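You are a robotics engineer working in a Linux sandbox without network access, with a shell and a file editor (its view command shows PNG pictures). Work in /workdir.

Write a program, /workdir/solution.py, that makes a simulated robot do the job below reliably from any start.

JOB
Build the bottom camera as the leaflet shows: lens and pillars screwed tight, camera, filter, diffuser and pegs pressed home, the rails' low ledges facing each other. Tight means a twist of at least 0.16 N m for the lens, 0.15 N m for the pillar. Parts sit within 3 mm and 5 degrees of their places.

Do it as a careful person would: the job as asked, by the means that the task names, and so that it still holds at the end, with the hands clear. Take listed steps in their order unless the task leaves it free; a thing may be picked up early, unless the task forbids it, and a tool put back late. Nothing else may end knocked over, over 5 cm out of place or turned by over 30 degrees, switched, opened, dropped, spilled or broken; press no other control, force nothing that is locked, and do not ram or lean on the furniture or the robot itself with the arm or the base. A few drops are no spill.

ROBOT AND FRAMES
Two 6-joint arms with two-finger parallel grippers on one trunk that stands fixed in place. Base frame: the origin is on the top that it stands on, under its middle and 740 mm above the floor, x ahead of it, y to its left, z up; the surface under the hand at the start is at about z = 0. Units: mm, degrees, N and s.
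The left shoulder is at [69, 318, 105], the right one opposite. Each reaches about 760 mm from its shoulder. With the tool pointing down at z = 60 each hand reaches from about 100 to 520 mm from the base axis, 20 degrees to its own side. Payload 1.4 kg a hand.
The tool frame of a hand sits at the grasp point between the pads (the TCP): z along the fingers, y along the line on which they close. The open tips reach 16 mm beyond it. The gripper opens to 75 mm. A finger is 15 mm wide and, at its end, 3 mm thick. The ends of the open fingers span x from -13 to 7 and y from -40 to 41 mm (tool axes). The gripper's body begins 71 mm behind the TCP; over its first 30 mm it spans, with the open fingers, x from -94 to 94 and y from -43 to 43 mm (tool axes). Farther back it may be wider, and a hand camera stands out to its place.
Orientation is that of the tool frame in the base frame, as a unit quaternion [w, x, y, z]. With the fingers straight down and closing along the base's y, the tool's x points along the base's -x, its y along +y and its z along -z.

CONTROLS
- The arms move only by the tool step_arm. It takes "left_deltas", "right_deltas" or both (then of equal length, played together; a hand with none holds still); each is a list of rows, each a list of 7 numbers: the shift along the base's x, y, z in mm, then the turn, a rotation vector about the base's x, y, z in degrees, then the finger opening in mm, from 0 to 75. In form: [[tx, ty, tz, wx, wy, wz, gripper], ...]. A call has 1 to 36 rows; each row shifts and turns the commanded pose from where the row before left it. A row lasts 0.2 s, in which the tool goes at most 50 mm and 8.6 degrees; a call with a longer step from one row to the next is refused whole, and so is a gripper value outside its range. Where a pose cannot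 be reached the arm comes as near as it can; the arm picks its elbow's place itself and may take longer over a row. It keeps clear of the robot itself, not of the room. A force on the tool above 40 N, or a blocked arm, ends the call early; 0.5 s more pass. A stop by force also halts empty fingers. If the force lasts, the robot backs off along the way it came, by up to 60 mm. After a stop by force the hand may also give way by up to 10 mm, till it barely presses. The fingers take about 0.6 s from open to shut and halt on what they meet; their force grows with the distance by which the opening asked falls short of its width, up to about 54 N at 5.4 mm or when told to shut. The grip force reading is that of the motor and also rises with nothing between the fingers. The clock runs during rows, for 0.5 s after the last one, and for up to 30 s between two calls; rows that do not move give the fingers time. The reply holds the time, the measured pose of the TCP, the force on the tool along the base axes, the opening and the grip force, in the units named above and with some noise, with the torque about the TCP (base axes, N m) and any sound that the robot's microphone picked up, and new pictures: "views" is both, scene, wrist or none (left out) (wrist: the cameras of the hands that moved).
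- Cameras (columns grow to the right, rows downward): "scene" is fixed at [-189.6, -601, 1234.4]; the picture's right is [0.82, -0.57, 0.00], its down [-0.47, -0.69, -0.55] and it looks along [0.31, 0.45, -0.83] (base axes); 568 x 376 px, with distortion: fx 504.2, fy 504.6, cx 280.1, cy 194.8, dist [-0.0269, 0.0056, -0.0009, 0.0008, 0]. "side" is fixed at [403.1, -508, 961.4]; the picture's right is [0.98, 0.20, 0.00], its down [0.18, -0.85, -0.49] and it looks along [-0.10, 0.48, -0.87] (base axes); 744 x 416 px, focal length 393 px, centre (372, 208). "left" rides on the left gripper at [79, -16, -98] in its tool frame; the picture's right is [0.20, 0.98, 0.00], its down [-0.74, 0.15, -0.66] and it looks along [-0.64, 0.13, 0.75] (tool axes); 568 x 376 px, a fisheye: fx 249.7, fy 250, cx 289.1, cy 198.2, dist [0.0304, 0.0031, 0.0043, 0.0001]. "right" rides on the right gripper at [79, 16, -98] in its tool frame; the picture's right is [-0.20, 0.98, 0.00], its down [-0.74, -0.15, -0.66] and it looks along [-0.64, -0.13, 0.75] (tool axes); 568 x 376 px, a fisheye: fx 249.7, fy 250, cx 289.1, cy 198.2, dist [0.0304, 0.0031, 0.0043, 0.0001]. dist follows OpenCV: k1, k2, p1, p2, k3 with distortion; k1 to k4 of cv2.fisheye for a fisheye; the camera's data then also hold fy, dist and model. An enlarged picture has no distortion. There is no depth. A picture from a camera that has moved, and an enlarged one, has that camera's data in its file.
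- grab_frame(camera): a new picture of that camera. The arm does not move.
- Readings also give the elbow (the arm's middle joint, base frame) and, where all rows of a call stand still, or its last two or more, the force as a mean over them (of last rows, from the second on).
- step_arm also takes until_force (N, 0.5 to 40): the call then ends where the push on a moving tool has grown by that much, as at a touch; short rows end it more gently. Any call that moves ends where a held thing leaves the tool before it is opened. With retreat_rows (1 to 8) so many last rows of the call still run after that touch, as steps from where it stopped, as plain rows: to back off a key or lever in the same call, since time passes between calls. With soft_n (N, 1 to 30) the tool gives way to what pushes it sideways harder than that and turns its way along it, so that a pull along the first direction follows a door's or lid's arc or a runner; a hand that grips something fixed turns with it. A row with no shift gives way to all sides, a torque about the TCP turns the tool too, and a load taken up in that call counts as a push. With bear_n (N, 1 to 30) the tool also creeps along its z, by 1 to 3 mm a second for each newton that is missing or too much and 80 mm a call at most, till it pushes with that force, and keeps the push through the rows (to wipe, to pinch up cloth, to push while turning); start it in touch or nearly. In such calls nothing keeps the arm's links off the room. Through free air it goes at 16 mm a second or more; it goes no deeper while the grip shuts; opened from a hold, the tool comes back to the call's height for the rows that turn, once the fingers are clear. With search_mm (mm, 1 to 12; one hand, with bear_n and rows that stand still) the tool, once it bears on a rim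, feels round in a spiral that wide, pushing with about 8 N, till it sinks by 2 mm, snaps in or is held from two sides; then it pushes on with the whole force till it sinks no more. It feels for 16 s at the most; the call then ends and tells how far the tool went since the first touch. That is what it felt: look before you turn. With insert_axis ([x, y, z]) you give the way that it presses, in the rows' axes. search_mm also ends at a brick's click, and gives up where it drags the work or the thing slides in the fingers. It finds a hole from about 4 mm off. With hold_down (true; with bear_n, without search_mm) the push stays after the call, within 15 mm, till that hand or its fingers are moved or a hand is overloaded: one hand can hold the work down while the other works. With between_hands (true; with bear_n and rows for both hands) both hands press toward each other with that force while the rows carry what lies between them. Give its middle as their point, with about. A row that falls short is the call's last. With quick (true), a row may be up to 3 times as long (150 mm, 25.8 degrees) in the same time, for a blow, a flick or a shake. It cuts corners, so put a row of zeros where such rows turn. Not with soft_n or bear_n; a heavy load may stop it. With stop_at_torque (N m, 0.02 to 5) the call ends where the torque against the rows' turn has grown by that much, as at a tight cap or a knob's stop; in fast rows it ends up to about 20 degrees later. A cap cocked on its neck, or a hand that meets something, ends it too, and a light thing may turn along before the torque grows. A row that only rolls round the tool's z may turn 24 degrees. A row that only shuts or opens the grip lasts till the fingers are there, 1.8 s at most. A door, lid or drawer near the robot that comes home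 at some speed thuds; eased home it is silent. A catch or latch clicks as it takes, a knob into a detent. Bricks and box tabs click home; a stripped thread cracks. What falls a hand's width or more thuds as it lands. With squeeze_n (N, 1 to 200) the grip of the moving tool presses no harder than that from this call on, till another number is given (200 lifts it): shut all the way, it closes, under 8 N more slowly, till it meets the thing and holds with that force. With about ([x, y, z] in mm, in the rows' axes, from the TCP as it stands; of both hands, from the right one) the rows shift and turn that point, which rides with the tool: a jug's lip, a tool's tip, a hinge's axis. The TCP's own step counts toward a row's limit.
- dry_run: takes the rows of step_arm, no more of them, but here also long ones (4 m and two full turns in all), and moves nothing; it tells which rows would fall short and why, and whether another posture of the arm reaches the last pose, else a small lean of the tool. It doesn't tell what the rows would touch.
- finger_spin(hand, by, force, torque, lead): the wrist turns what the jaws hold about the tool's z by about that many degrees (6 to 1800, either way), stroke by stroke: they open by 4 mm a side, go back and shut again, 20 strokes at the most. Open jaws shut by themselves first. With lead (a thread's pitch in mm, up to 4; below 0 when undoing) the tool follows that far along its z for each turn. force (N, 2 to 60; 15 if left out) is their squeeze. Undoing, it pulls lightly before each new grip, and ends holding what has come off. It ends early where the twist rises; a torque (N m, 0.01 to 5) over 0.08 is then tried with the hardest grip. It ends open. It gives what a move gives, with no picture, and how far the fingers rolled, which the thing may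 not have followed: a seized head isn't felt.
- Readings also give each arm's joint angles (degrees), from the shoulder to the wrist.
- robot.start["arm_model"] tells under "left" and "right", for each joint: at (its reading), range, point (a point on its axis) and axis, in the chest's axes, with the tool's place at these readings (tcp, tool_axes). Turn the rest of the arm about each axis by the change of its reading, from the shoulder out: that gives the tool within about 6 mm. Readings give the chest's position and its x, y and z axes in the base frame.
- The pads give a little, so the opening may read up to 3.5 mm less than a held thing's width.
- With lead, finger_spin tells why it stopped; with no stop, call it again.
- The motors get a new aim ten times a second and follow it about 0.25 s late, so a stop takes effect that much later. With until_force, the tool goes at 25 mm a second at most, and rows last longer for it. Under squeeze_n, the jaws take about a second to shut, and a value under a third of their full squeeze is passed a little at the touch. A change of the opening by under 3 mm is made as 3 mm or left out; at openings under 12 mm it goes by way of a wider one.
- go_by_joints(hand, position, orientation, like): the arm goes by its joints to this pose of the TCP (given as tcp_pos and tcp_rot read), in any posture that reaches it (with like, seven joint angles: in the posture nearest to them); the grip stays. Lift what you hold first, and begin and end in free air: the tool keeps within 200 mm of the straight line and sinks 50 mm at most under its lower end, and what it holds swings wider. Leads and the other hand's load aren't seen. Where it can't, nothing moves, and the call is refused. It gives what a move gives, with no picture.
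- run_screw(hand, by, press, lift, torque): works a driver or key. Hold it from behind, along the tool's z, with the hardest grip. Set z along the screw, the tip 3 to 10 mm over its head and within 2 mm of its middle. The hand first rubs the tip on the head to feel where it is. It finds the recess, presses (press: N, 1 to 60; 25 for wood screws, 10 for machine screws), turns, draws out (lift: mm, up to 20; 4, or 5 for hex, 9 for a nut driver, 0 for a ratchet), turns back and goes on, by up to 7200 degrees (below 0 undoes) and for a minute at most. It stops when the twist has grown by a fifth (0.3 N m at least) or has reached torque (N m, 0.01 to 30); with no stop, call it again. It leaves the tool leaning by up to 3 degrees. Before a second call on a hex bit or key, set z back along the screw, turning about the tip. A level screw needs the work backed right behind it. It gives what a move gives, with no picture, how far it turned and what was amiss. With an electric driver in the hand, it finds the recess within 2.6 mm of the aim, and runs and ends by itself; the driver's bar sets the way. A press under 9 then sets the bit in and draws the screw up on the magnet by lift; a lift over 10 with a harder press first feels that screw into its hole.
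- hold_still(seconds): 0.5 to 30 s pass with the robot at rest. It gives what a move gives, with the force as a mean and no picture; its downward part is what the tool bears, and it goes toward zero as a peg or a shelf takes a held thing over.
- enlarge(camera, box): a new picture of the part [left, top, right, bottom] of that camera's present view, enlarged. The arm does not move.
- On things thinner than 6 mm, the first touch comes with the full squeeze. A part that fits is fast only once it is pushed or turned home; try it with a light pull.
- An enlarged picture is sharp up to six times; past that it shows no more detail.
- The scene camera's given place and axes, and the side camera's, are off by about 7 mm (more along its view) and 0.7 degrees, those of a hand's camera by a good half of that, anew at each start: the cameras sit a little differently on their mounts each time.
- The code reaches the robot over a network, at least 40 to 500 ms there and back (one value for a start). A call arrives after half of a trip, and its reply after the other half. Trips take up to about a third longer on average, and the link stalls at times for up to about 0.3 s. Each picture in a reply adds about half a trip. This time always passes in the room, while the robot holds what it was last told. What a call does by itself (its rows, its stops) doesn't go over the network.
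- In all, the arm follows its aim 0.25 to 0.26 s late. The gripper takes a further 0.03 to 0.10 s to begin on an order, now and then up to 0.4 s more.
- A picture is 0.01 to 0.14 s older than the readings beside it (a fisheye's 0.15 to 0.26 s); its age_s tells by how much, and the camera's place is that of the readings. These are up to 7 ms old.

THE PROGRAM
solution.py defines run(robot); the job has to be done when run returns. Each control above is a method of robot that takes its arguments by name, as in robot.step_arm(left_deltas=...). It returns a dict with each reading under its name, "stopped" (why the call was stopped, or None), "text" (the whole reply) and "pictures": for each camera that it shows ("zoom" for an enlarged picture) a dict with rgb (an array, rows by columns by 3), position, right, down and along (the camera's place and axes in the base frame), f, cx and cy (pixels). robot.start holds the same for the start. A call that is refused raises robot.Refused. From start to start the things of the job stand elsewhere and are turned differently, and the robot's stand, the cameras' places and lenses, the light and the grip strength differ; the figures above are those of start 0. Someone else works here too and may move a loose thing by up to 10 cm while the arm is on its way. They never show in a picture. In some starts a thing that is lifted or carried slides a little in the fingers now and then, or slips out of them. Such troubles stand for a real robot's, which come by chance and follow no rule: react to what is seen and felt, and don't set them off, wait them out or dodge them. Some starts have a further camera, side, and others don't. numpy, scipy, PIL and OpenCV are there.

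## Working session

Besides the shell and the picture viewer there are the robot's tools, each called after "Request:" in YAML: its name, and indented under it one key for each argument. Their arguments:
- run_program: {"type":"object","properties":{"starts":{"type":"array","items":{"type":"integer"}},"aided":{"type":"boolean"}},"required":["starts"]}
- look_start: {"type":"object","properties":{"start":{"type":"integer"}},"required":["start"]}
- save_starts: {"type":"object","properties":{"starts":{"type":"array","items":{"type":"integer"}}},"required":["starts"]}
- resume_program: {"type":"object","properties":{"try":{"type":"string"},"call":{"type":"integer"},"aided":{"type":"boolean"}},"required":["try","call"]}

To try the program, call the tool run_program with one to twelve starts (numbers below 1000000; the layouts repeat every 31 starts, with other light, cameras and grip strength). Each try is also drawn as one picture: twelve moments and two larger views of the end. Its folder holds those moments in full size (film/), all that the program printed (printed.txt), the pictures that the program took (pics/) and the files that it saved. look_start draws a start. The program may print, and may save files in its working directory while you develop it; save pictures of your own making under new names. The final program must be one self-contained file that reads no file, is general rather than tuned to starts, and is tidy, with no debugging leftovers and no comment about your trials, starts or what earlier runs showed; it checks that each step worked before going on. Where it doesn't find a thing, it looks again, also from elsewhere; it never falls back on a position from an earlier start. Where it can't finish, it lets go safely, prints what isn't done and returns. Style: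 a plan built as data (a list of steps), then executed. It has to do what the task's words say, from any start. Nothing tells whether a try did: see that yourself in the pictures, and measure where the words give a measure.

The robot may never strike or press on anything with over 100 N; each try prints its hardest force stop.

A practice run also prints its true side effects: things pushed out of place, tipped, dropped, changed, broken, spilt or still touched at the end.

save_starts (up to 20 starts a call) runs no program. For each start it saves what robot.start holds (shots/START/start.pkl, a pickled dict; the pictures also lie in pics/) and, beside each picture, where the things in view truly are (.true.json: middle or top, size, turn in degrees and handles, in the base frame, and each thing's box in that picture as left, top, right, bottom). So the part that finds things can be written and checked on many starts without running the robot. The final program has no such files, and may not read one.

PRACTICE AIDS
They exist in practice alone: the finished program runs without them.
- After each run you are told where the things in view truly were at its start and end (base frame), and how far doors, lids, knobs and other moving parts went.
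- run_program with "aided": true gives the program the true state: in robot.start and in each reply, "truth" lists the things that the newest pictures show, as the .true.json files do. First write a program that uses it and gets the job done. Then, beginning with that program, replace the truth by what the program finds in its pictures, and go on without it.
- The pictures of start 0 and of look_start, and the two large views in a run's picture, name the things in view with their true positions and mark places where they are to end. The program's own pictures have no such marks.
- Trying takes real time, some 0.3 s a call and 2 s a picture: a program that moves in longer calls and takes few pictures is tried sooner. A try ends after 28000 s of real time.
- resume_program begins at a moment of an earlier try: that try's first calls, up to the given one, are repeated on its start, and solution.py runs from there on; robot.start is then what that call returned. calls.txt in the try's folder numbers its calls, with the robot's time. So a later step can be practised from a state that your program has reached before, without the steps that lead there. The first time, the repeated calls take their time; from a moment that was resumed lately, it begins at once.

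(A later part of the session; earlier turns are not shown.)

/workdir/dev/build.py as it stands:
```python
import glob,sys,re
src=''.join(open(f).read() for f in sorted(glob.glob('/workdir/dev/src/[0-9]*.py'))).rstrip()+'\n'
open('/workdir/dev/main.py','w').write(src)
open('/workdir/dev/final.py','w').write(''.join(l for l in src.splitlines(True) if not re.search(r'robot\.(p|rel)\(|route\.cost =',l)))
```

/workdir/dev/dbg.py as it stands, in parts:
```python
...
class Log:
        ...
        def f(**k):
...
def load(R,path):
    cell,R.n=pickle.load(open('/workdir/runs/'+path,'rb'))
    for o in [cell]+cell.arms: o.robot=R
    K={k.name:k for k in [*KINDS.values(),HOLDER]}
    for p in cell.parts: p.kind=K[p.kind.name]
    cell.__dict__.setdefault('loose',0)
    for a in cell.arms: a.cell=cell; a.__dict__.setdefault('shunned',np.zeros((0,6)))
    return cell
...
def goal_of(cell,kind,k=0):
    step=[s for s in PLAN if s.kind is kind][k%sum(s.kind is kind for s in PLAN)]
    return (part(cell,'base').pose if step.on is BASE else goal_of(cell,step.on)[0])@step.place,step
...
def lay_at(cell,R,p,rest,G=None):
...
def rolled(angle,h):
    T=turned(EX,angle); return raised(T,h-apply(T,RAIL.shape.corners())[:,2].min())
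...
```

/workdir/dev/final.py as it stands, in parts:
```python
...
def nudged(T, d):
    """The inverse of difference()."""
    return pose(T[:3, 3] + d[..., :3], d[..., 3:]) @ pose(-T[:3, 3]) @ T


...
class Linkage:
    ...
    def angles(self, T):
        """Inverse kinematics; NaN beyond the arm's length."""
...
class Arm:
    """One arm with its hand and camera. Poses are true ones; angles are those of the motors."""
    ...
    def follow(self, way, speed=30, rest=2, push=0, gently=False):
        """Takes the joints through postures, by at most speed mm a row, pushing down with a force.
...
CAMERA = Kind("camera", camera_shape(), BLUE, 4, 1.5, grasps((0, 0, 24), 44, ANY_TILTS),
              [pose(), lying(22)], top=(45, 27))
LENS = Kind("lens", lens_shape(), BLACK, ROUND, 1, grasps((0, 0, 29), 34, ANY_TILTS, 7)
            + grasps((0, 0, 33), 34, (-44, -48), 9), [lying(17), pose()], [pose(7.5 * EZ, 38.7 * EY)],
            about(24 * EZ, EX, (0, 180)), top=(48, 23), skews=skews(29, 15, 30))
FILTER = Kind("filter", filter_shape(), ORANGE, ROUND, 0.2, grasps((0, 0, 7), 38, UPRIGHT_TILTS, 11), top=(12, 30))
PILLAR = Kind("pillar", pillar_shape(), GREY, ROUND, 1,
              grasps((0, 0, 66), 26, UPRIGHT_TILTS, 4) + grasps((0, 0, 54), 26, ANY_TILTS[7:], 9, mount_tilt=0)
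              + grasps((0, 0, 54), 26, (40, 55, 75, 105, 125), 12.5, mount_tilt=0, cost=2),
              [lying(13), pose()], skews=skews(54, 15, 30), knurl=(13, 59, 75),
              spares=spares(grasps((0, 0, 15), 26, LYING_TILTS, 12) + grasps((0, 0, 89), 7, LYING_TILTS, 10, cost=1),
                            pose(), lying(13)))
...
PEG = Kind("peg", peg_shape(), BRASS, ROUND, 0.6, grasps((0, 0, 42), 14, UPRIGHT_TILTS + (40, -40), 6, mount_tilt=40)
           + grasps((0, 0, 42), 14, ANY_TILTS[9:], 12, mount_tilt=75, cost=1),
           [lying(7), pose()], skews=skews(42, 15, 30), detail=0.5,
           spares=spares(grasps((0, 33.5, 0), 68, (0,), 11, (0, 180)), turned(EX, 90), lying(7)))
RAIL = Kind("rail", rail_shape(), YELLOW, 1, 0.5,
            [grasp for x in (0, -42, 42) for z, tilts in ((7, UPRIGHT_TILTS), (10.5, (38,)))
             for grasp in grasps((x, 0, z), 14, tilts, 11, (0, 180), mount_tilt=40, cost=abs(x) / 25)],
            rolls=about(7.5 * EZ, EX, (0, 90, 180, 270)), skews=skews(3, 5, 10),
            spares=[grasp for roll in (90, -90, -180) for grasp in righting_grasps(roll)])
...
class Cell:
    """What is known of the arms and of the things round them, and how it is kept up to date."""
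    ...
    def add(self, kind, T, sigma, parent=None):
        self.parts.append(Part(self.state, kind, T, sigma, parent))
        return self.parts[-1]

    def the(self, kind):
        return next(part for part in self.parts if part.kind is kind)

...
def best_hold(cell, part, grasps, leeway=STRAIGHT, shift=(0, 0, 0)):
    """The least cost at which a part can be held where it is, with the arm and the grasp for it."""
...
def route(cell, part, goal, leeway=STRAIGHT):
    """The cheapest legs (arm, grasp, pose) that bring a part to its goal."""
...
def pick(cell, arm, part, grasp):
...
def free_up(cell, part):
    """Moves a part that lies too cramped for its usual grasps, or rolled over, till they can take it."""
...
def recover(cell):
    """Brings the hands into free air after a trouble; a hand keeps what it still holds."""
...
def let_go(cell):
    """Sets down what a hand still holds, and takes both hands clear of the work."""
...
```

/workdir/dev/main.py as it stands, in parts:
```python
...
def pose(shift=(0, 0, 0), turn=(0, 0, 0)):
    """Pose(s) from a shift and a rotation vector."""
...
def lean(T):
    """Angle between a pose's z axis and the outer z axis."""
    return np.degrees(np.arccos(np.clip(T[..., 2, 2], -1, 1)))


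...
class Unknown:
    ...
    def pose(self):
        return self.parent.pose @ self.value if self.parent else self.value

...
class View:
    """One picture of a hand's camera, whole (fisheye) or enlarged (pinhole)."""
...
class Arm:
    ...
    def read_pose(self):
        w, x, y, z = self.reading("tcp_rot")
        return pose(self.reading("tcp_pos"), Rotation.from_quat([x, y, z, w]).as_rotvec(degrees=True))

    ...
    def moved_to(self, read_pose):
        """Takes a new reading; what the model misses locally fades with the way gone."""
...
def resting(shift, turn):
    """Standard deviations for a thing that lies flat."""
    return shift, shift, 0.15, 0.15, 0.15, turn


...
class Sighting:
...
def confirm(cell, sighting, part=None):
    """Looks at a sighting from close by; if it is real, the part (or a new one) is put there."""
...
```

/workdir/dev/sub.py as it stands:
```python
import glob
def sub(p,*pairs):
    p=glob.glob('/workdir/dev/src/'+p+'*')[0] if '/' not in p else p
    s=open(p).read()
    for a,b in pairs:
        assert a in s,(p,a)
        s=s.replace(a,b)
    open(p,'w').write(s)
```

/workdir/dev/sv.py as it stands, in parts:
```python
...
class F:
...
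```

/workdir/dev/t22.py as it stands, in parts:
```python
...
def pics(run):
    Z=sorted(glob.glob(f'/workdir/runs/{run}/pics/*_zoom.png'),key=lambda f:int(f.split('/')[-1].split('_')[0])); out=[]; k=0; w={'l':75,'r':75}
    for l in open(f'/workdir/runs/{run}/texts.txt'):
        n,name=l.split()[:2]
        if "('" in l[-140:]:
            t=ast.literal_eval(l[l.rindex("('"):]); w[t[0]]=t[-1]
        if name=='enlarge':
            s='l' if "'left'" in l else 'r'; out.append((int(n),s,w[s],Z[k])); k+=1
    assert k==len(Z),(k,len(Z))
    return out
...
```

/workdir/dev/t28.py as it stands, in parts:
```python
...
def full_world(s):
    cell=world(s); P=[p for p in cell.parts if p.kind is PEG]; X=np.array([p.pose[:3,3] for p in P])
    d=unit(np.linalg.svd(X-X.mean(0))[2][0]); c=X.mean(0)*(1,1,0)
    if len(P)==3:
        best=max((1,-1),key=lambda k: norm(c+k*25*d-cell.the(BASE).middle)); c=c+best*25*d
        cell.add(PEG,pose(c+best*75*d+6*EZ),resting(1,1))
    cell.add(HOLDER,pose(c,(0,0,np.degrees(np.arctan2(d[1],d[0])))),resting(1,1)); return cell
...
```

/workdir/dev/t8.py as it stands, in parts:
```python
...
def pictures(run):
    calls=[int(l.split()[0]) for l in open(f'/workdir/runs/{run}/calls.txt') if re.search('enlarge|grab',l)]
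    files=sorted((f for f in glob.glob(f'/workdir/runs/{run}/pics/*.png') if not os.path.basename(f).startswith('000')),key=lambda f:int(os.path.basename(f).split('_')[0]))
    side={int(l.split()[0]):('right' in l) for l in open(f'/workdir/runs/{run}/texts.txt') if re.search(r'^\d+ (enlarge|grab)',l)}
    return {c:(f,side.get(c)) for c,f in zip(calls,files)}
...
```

```bash
cd /workdir; cat > dev/names.py <<'EOF'
import symtable,builtins,sys,ast
src=open(sys.argv[1]).read(); top=symtable.symtable(src,'x','exec'); G={s.get_name() for s in top.get_symbols() if s.is_assigned() or s.is_imported() or s.is_namespace()}|set(dir(builtins)); used=set()
def walk(t):
    for s in t.get_symbols():
        if s.is_referenced() and (s.is_global() or t is top):
            used.add(s.get_name())
            if s.get_name() not in G: print('undefined',s.get_name(),t.get_name())
    for c in t.get_children(): walk(c)
walk(top); print('unused',G-set(dir(builtins))-used)
T=ast.parse(src); attrs={n.attr for n in ast.walk(T) if isinstance(n,ast.Attribute)}
print('unused methods',[f.name for c in T.body if isinstance(c,ast.ClassDef) for f in c.body if isinstance(f,ast.FunctionDef) and f.name not in attrs and f.name[0]!='_'])
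print('long',[i+1 for i,l in enumerate(src.split('\n')) if len(l)>120])
EOF
python dev/names.py dev/final.py; grep -n "DROP\|FOUND\|TROUBLE\|CONFIRM rail\|CHECKP" runs/036_start10/log.txt | cut -c1-200 | tail -32; ls runs/036_start10 runs/036_start10/pics | head -30; cat dev/t24.py | head -30
```

```text
unused {'righting_grasps', 'run'}
unused methods []
long [1193, 1360, 1527, 1547, 1703]
543:[137 541]    CONFIRM rail [ 453.05 -279.86    6.82] 0.39 [0.49 0.4 ] 9.5
546:[139 548]    CONFIRM rail [ 453.05 -279.86    6.82] 0.39 [0.39 0.25] 9.5
549:[141 553]    CONFIRM rail [ 453.05 -279.86    6.82] 0.39 [0.48 0.59] -3.1
551:[141 553] FOUND rail [454, -276, 7] yaw -85 tilt 90 z [0, 14] est [ 446.2 -281.8    8.1] lean 0.1
552:[141 553] CHECKPOINT d141
555:[145 566] TROUBLE1 the rail is not where it was [([451.0, -333.0, 7.0], 90), ([434.0, -461.0, 8.0], 0)]
562:[156 587]    CONFIRM rail [ 449.25 -336.59    6.81] 0.55 [0.44 0.38] 0
565:[158 594]    CONFIRM rail [ 449.25 -336.59    6.81] 0.55 [0.41 0.35] 0
568:[160 599]    CONFIRM rail [ 449.25 -336.59    6.81] 0.55 [0.39 0.49] -20.9
571:[162 604]    CONFIRM rail [ 449.25 -336.59    6.81] 0.55 [0.37 0.38] -20.9
578:[167 616]    CONFIRM rail [ 445.25 -336.39    6.81] 0.65 [0.44 0.43] 0
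581:[169 622]    CONFIRM rail [ 445.25 -336.39    6.81] 0.65 [0.24 0.41] 0
585:[171 627]    CONFIRM rail [ 445.25 -336.39    6.81] 0.65 [0.58 0.5 ] 14.5
587:[171 627] FOUND rail [451, -333, 7] yaw -86 tilt 90 z [0, 14] est [ 444.2 -340.7    8. ] lean 0.0
588:[171 627] CHECKPOINT d171
599:[183 657] TROUBLE1 the rail has slid in the fingers [([444.0, -334.0, 30.0], 91), ([434.0, -461.0, 8.0], 0)]
600:[187 666] FOUND rail [442, -333, 44] yaw -86 tilt 91 z [37, 52] est [ 438.  -337.2   52.7] lean 5.1
601:[187 666] CHECKPOINT d187
614:[201 701] DROP peg 1.0 [ 351.13 -331.6   160.85]
645:[228 759] FOUND peg [426, 14, 40] yaw -95 tilt 0 z [6, 73] est [ 372.  -347.9    7. ] lean 90.0
646:[228 759] CHECKPOINT d228
647:[228 759] TROUBLE1 no way to bring the peg to its place [([435.0, 114.0, 40.0], 0), ([430.0, 64.0, 40.0], 0), ([426.0, 14.0, 40.0], 0)]
649:[232 785] FOUND peg [426, 14, 40] yaw -95 tilt 0 z [6, 73] est [ 371.6 -347.1    7. ] lean 90.0
650:[232 785] CHECKPOINT d232
651:[232 785] TROUBLE1 no way to bring the peg to its place [([435.0, 114.0, 40.0], 0), ([430.0, 64.0, 40.0], 0), ([426.0, 14.0, 40.0], 0)]
653:[236 810] FOUND peg [426, 14, 40] yaw -95 tilt 0 z [6, 73] est [ 371.8 -347.1    7. ] lean 90.0
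654:[236 810] CHECKPOINT d236
655:[236 810] TROUBLE1 no way to bring the peg to its place [([435.0, 114.0, 40.0], 0), ([430.0, 64.0, 40.0], 0), ([426.0, 14.0, 40.0], 0)]
666:[249 860] DROP camera 0.25 [331.89 -93.25  98.89]
695:[273 915] FOUND camera [380, -123, 22] yaw -115 tilt 90 z [0, 44] est [ 381.  -124.3   21.9] lean 90.0
696:[273 915] CHECKPOINT d273
738:[311 1008] DROP peg 0.25 [436.55 -97.9  118.16]
runs/036_start10:
c0.pkl
calls.txt
d141.pkl
d171.pkl
d187.pkl
d228.pkl
d232.pkl
d236.pkl
d273.pkl
film
film.png
log.txt
ov
pics
printed.txt
solution.py
texts.txt

runs/036_start10/pics:
000_left.json
000_left.png
000_right.json
000_right.png
000_scene.json
000_scene.png
000_side.json
000_side.png
003_zoom.json
003_zoom.png
from t2 import *
def why(cell,p,lim=-12):
  for a in cell.arms:
    ob=cell.obstacles(a,[p],alone=True); rows=[]
    for k in p.kind.skews:
      for gi,g in enumerate(p.kind.grasps):
        tools=p.pose@p.kind.turns@k@g.tool
        A=a.solve(np.array([tools,clear_of(tools,.35),clear_of(tools),raised(tools,LIFT)])); s=a.linkage.slack(A[[0,3]]).min(0)
        for t in np.flatnonzero(s>lim):
            near,far=a.gaps(np.nan_to_num(A[:3,t]),ob,opening_for(g,k))
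            rows.append((min(s[t]-3,near.min()+1,far.min()-3),a.side,gi,round(180-lean(g.tool)),round(lean(k)),t,s[t].round(1),near.round(1),far.round(1),A[0,t].round(),tools[t,:3,2].round(2)))
    for r in sorted(rows,key=lambda r:-r[0])[:8]: print(*r[1:])
if __name__=='__main__':
  cell=world(6)
  for q in cell.parts: print(q.kind.name,q.middle.round(),end='; ')
  print(twist(cell.bench.pose))
  for p in cell.parts:
    if p.kind is RAIL: print(twist(p.pose)); why(cell,p,-40)
```

```bash
cd /workdir/dev; ls ../runs/036_start10/pics | grep png | tr '\n' ' ' | cut -c1-900; echo; cat ../runs/036_start10/pics/003_zoom.json | head -c 700; echo; sed -n 130,143p ../runs/036_start10/calls.txt | cut -c1-150; grep -n "DROP\|FOUND\|TROUBLE\|CONFIRM rail" ../runs/036_start4/log.txt | cut -c1-170 | grep rail
```

```text
000_left.png 000_right.png 000_scene.png 000_side.png 003_zoom.png 006_zoom.png 011_zoom.png 013_zoom.png 019_left.png 021_left.png 024_left.png 026_left.png 030_right.png 031_zoom.png 036_zoom.png 039_zoom.png 042_zoom.png 045_zoom.png 047_zoom.png 052_zoom.png 054_zoom.png 057_zoom.png 059_zoom.png 062_zoom.png 066_left.png 069_left.png 072_left.png 075_left.png 078_left.png 081_left.png 085_right.png 088_right.png 091_right.png 094_right.png 097_right.png 100_right.png 103_zoom.png 106_zoom.png 110_zoom.png 112_zoom.png 114_zoom.png 116_zoom.png 119_zoom.png 122_zoom.png 124_zoom.png 128_zoom.png 130_zoom.png 133_zoom.png 135_zoom.png 138_zoom.png 140_zoom.png 142_zoom.png 147_zoom.png 149_zoom.png 151_zoom.png 154_zoom.png 166_zoom.png 167_right.png 169_zoom.png 171_zoom.png 173_zoom.png 175_zoom.png 179_zoom.png 180_zoom.png 188_zoom.png 189_right.png 191_zoom.png 194_zoom.png 196_z

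{"position": [321.1, 277.9, 213.5], "right": [-0.2075, 0.9782, -0.0124], "down": [0.7433, 0.1659, 0.6481], "along": [0.6359, 0.1253, -0.7615], "f": 512.6, "cx": 295.9, "cy": 275.0, "age_s": 0.179}
130 527.2 s go_by_joints
131 529.2 s step_arm
132 529.5 s enlarge
133 531.9 s grab_frame
134 535.1 s step_arm
135 535.5 s enlarge
136 541.4 s step_arm
137 541.8 s enlarge
138 548.0 s step_arm
139 548.4 s enlarge
140 553.3 s step_arm
141 553.7 s enlarge
142 559.5 s step_arm
143 566.3 s step_arm
502:[92 371]    CONFIRM rail [ 484.38 -177.51    6.81] 0.61 [0.92 0.7 ] 54.6
506:[94 375]    CONFIRM rail [ 476.18 -373.45    6.81] 0.61 [0.87 0.64] 35.0
557:[127 450] DROP rail 0.5 [ 531.67 -166.01  192.48]
567:[136 460]    CONFIRM rail [ 469.02 -162.6     6.82] 0.5 [0.33 0.35] 0
574:[141 470]    CONFIRM rail [ 469.21 -157.99    6.82] 0.43 [0.35 0.33] 0
578:[143 475]    CONFIRM rail [ 469.21 -157.99    6.82] 0.43 [0.4  0.41] 0
585:[148 484]    CONFIRM rail [ 471.9  -168.49    6.81] 0.43 [0.38 0.45] -2.5
589:[150 490]    CONFIRM rail [ 471.9  -168.49    6.81] 0.43 [0.51 0.64] -15.1
591:[150 490] FOUND rail [464, -152, 7] yaw -93 tilt 90 z [0, 14] est [ 469.2 -161.4    8. ] lean 0.1
```

```bash
cd /workdir/dev; cat > t37.py <<'EOF'
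from sv import *
class P:
    Refused=KeyError
    def p(s,*a): print(*a)
def test(run,ck,calls,mid,yaw):
    d=f'/workdir/runs/{run}/'; L=[l.split() for l in open(d+'calls.txt') if l[0].isdigit()]
    pc=[int(l[0]) for l in L if l[3] in('enlarge','grab_frame')]; F=[f for f in sorted(glob.glob(d+'pics/*.png')) if '000_' not in f]; assert len(pc)==len(F),(len(pc),len(F))
    side={}; 
    for l in open(d+'texts.txt'):
        m=re.match(r'(\d+) (\w+) (.*)',l)
        if m and m[2]=='enlarge': side[int(m[1])]='right' if 'right' in m[3] else 'left'
    R=P(); cell=load(R,run+'/'+ck); p=min([q for q in cell.parts if q.kind is RAIL],key=lambda q:norm(q.middle-mid)); it=iter(calls*3)
    def visit(*a,**k):
        n=next(it); arm=cell.arms[side[n]=='right']; f=F[pc.index(n)]; pic=json.load(open(f[:-3]+'json')); pic['rgb']=cv2.imread(f)[:,:,::-1].copy()
        def picture(*a):
            v=View(pic); arm.moved_to(v.read_pose@inv(arm.read_camera)); return v
        arm.picture=picture; return arm
    cell.visit=visit; t0=time.process_time()
    r=confirm(cell,Sighting(RAIL,pose((*mid[:2],0),(0,0,yaw)),resting(9,7),.5),p); print(r and (r.middle,lean(r.pose),r.pose[:3,1]),time.process_time()-t0)
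test('036_start10','d141',[137,139,141,135],(453,-280,7),-85)
test('036_start10','d171',[156,158,160,162],(449,-336,7),-86)
test('036_start10','d171',[167,169,171,162],(445,-336,7),94)
test('036_start4','c0',[141,143,148,150],(469,-158,7),-93)
test('036_start4','c0',[92,92,92,92],(484,-177,7),np.degrees(np.arctan2(*[q for q in load(P(),'036_start4/c0.pkl').parts if q.kind is RAIL][0].pose[1::-1,0])))
EOF
sed -i "s#run+'/'+ck)#run+'/'+ck+'.pkl')#" t37.py; python t37.py
```

```text
   CONFIRM rail [ 453.51 -279.96    6.81] 0.5 [0.39 0.55 0.75 0.75 0.75 0.64 0.96 0.94] [48.69  0.17 10.2  56.9  22.46 36.2   4.    2.8 ]
   CONFIRM rail [ 453.51 -279.96    6.81] 0.5 [0.26 0.39 0.64 0.5  0.3  0.58 0.96 0.77] [112.64  18.47  47.45  92.67  17.75  80.15   4.    25.25]
(array([ 454.08, -279.83,    7.5 ]), np.float64(89.97926128731409), array([ 0., -0., -1.])) 7.978155615
   CONFIRM rail [ 449.51 -335.96    6.81] 0.5 [0.42 0.46 0.73 0.73 0.72 0.62 0.94 0.7 ] [33.16 22.08 13.8  13.8  27.28 37.3   4.   26.1 ]
(array([ 449.21, -338.1 ,    7.48]), np.float64(89.9031613546261), array([ 0.,  0., -1.])) 2.4046067410000003
   CONFIRM rail [ 444.49 -336.04    6.81] 0.5 [0.45 0.44 0.95 1.   0.57 0.57 0.68 0.7 ] [12.65 54.6  -6.1   4.   51.2  39.1  40.39 36.8 ]
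(array([ 449.03, -338.59,    7.52]), np.float64(89.89939312576429), array([-0., -0.,  1.])) 2.804189876999999
   CONFIRM rail [ 469.51 -158.03    6.81] 0.5 [0.31 0.38 0.6  0.46 0.57 0.38 0.98 0.79] [74.65  5.65 53.24 64.01 62.15 71.15  4.   28.65]
   CONFIRM rail [ 469.51 -158.03    6.81] 0.5 [0.43 0.42 0.4  0.38 0.55 0.44 0.7  0.54] [74.65  5.65 53.24 64.01 62.15 71.15  4.   28.65]
   CONFIRM rail [ 469.51 -158.03    6.81] 0.5 [0.39 0.46 0.75 0.75 0.68 0.55 0.99 0.93] [109.88  11.19  79.03  76.66  92.82 115.58   4.    30.3 ]
   CONFIRM rail [ 469.51 -158.03    6.81] 0.5 [0.53 0.61 0.6  0.52 0.54 0.63 0.96 0.77] [156.96  12.91 119.73 116.6  144.07 135.98   4.    55.5 ]
(array([ 471.04, -161.78,    7.51]), np.float64(89.86271423365085), array([ 0., -0., -1.])) 11.049373228
   CONFIRM rail [ 484.51 -177.      6.81] 0.5 [0.91 0.71 0.42 0.57 0.49 0.7  0.24 0.57] [ 0.   33.56 84.7  40.3  55.55 56.1  51.73 34.95]
(array([ 483.11, -182.22,    8.  ]), np.float64(0.12184202120561512), array([ 1.  , -0.01,  0.  ])) 3.251902072
```

```bash
cd /workdir/dev; python - <<'EOF'
from sub import sub
sub('75_find',('''                       for flip in flips]
''','''                       for flip in flips]
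            doubts += 50 * (qualities[way] - 0.2 - np.array(qualities)).clip(0)
'''))
EOF
python build.py; python t37.py; for n in 1193 1360 1527 1547 1703; do sed -n ${n}p final.py; done; python names.py final.py
cat > t38.py <<'EOF'
from t28 import *
# kinematic smoke test of the handling code with a perfect robot and no pictures
class Fake:
    Refused=KeyError
    def __init__(s,cell,start): s.cell=cell; s.start=start; s.r=dict(start); s.r['text']=''; s.r['stopped']=None; s.T={a.side:a.read_pose() for a in cell.arms}; s.n=0
    def p(s,*a):
        if 'miss' not in a[0]: print(s.n,*a)
    def out(s,h,g=None):
        T=s.T[h]; x,y,z,w=Rotation.from_matrix(T[:3,:3]).as_quat(); s.r[h+'_tcp_pos']=T[:3,3]; s.r[h+'_tcp_rot']=[w,x,y,z]; s.n+=1
        a=s.cell.arms[h=='right']
        if g is not None: s.r[h+'_grip_width']=g if g or not a.grasp else a.grasp.width
        return dict(s.r)
    def step_arm(s,**k):
        h='left' if 'left_deltas' in k else 'right'
        for r in k[h+'_deltas']: s.T[h]=nudged(s.T[h],np.array(r[:6]))
        return s.out(h,r[6])
    def go_by_joints(s,hand,**k): return s.out(hand)
Arm.DEAD_BAND=Arm.DEAD_BAND*.05; Arm.STIFFNESS=Arm.STIFFNESS*100
Cell.look=lambda *a,**k: .8
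def mk(s):
    cell=full_world(s); R=Fake(cell,cell.robot.start); cell.robot=R
    for a in cell.arms: a.robot=R; a.follow([np.array([a.angles[0],105,-82,0,0,0])])
    return cell,R
cell,R=mk(23); cell.parts=[q for q in cell.parts if q.kind not in (LENS,CAMERA)]; p=cell.the(FILTER)
main.locate=lambda cell,p: print('locate',p.middle,lean(p.pose))
free_up(cell,p); print('free',p.middle)
cell,R=mk(1); p=cell.the(RAIL); lay_at(cell,R,p,rolled(65,14)); p.value=pose(p.middle*(1,1,0))@RAIL.rolls[1]; free_up(cell,p); print(p.middle)
p=cell.the(PEG); lay_at(cell,R,p,PEG.rests[0]); _,a,g=best_hold(cell,p,PEG.spares); pick(cell,a,p,g); free_up(cell,p); print(p.middle)
p=cell.the(LENS); lay_at(cell,R,p,LENS.falls[0]); print(route(cell,p,goal_of(cell,LENS)[0]) and route.cost)
lay_at(cell,R,p,LENS.rolls[1]);  print(route(cell,p,goal_of(cell,LENS)[0]) and route.cost)
p=cell.the(PILLAR); _,a,g=best_hold(cell,p,PILLAR.grasps); pick(cell,a,p,g); recover(cell); let_go(cell); print([a.held for a in cell.arms])
EOF
time python t38.py
```

```text
   CONFIRM rail [ 453.51 -279.96    6.81] 0.5 [0.39 0.55 0.75 0.75 0.75 0.64 0.96 0.94] [67.34 10.89 11.14 57.84 23.43 42.53  4.    2.8 ]
   CONFIRM rail [ 453.51 -279.96    6.81] 0.5 [0.26 0.39 0.64 0.5  0.3  0.58 0.96 0.77] [156.34  47.39  54.21 106.37  41.38  95.47   4.    25.25]
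(array([ 454.08, -279.83,    7.5 ]), np.float64(89.97926128731409), array([ 0., -0., -1.])) 5.498434328999999
   CONFIRM rail [ 449.51 -335.96    6.81] 0.5 [0.42 0.46 0.73 0.73 0.72 0.62 0.94 0.7 ] [49.49 36.46 14.62 14.7  28.5  43.52  4.   28.4 ]
(array([ 449.21, -338.1 ,    7.48]), np.float64(89.9031613546261), array([ 0.,  0., -1.])) 2.2672311150000013
   CONFIRM rail [ 444.49 -336.04    6.81] 0.5 [0.45 0.44 0.95 1.   0.57 0.57 0.68 0.7 ] [30.38 72.36 -6.1   4.   62.56 50.48 46.3  42.02]
(array([ 449.03, -338.59,    7.52]), np.float64(89.89939312576429), array([-0., -0.,  1.])) 3.1391316499999995
   CONFIRM rail [ 469.51 -158.03    6.81] 0.5 [0.31 0.38 0.6  0.46 0.57 0.38 0.98 0.79] [98.41 25.96 62.62 80.13 72.7  91.44  4.   28.65]
(array([ 471.1 , -164.39,    7.49]), np.float64(89.94559665579652), array([ 0., -0., -1.])) 4.790041864000001
   CONFIRM rail [ 484.51 -177.      6.81] 0.5 [0.91 0.7  0.44 0.57 0.49 0.7  0.4  0.57] [ 0.   58.47 97.53 54.71 67.41 56.46 67.09 41.53]
(array([ 483.1 , -182.22,    8.  ]), np.float64(0.12207435170280284), array([ 1.  , -0.01,  0.  ])) 4.091748383000002
        inside, outside = (np.c_[rim * (1 + step / self.HALF) - self.HALF * (1, 0), 0 * rim[:, 0]] for step in (-20, 20))
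            return arm.linkage.slack(way).min() > slack and (np.min(arm.gaps(way, obstacles, opening, load), 0) > needed).all()
        costs = [[hold_costs(arm, part.kind.turns, grasps, T, obstacles[arm], skew) for skew in skews] for arm in cell.arms]
                reached[hold], legs[hold] = departures[place, hold], before[came_by] + [(*holds[came_by], places[place])]
            sightings.append(Sighting(kind, poses(place), resting(4 + size / 16, 7) if is_flat else (5, 5, 4, 6, 6, 7), value))
unused {'run', 'righting_grasps'}
unused methods []
long [1193, 1360, 1527, 1547, 1703]
2 NUDGE filter [145.   318.     5.85] left [19.41 72.44  0.  ] 7 [ -29.94   81.73 -123.75    8.35    0.25   36.1 ]
locate [164.41 390.44   5.85] 0.0
free [164.41 390.44   5.85]
2 LAY rail 8.3 left [ 400. -191.   20.   10.  -91. -142.]
14 SPARE rail right 10 10.0
locate [ 502.18 -387.55    8.  ] 0.0
[ 502.18 -387.55    8.  ]
26 LAY peg 6.3 left [148. 358.   7. -50.  80.  50.]
44 SPARE peg left 68 10.0
locate [305.49  83.2    7.  ] 89.99999999999999
[305.49  83.2    7.  ]
Traceback (most recent call last):
  File "/workdir/dev/t38.py", line 29, in <module>
    p=cell.the(LENS); lay_at(cell,R,p,LENS.falls[0]); print(route(cell,p,goal_of(cell,LENS)[0]) and route.cost)
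                      ~~~~~~^^^^^^^^^^^^^^^^^^^^^^^^
  File "/workdir/dev/dbg.py", line 170, in lay_at
    if len(best)==1: raise Trouble('no lay')
                     ^^^^^^^^^^^^^^^^^^^^^^^
main.Trouble: no lay

real	0m15.933s
user	0m15.248s
sys	0m0.680s
```

```bash
cd /workdir/dev; sed -i 's/^p=cell.the(LENS); lay_at/p=cell.the(LENS); print(p.middle,best_hold(cell,p,LENS.grasps,LENS.skews)[0],[(q.kind.name,q.middle.round()) for q in cell.parts if norm(q.middle-p.middle)<150]); print([hold_costs(a,LENS.turns,LENS.grasps,pose((300,0,0))@LENS.falls[0],cell.obstacles(a,cell.parts,alone=True)).min(1) for a in cell.arms],LENS.falls); lay_at/' t38.py; python t38.py 2>&1 | tail -22
```

```text
free [164.41 390.44   5.85]
2 LAY rail 8.3 left [ 400. -191.   20.   10.  -91. -142.]
14 SPARE rail right 10 10.0
locate [ 502.18 -387.55    8.  ] 0.0
[ 502.18 -387.55    8.  ]
26 LAY peg 6.3 left [148. 358.   7. -50.  80.  50.]
44 SPARE peg left 68 10.0
locate [305.49  83.2    7.  ] 89.99999999999999
[305.49  83.2    7.  ]
[505. 600.  17.] 2.3371912160793333 [('lens', array([505., 600.,  17.])), ('filter', array([527., 505.,   6.])), ('peg', array([432., 472.,  40.])), ('peg', array([448., 570.,  39.])), ('peg holder', array([436., 496.,   7.]))]
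[array([ inf,  inf,  inf,  inf,  inf, 2.46, 4.2 , 1.33, 3.87, 1.42, 3.55, 1.24, 3.05, 1.1 , 2.62, 0.94, 2.51, 1.14,  inf,  inf,  inf,  inf,  inf, 3.84, 3.59]), array([ inf,  inf,  inf,  inf,  inf, 2.47, 4.2 , 1.33, 3.87, 1.42, 3.54, 1.24, 3.04, 1.1 , 2.62, 0.94, 2.51, 1.25,  inf,  inf,  inf,  inf,  inf, 3.84, 3.59])] [array([[ 0.78,  0.  ,  0.63,  0.  ],
       [ 0.  ,  1.  ,  0.  ,  0.  ],
       [-0.63,  0.  ,  0.78,  7.5 ],
       [ 0.  ,  0.  ,  0.  ,  1.  ]])]
Traceback (most recent call last):
  File "/workdir/dev/t38.py", line 29, in <module>
    p=cell.the(LENS); print(p.middle,best_hold(cell,p,LENS.grasps,LENS.skews)[0],[(q.kind.name,q.middle.round()) for q in cell.parts if norm(q.middle-p.middle)<150]); print([hold_costs(a,LENS.turns,LENS.grasps,pose((300,0,0))@LENS.falls[0],cell.obstacles(a,cell.parts,alone=True)).min(1) for a in cell.arms],LENS.falls); lay_at(cell,R,p,LENS.falls[0]); print(route(cell,p,goal_of(cell,LENS)[0]) and route.cost)
                                                                                                                                                                                                                                                                                                                                 ~~~~~~^^^^^^^^^^^^^^^^^^^^^^^^
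  File "/workdir/dev/dbg.py", line 170, in lay_at
    if len(best)==1: raise Trouble('no lay')
                     ^^^^^^^^^^^^^^^^^^^^^^^
main.Trouble: no lay
```

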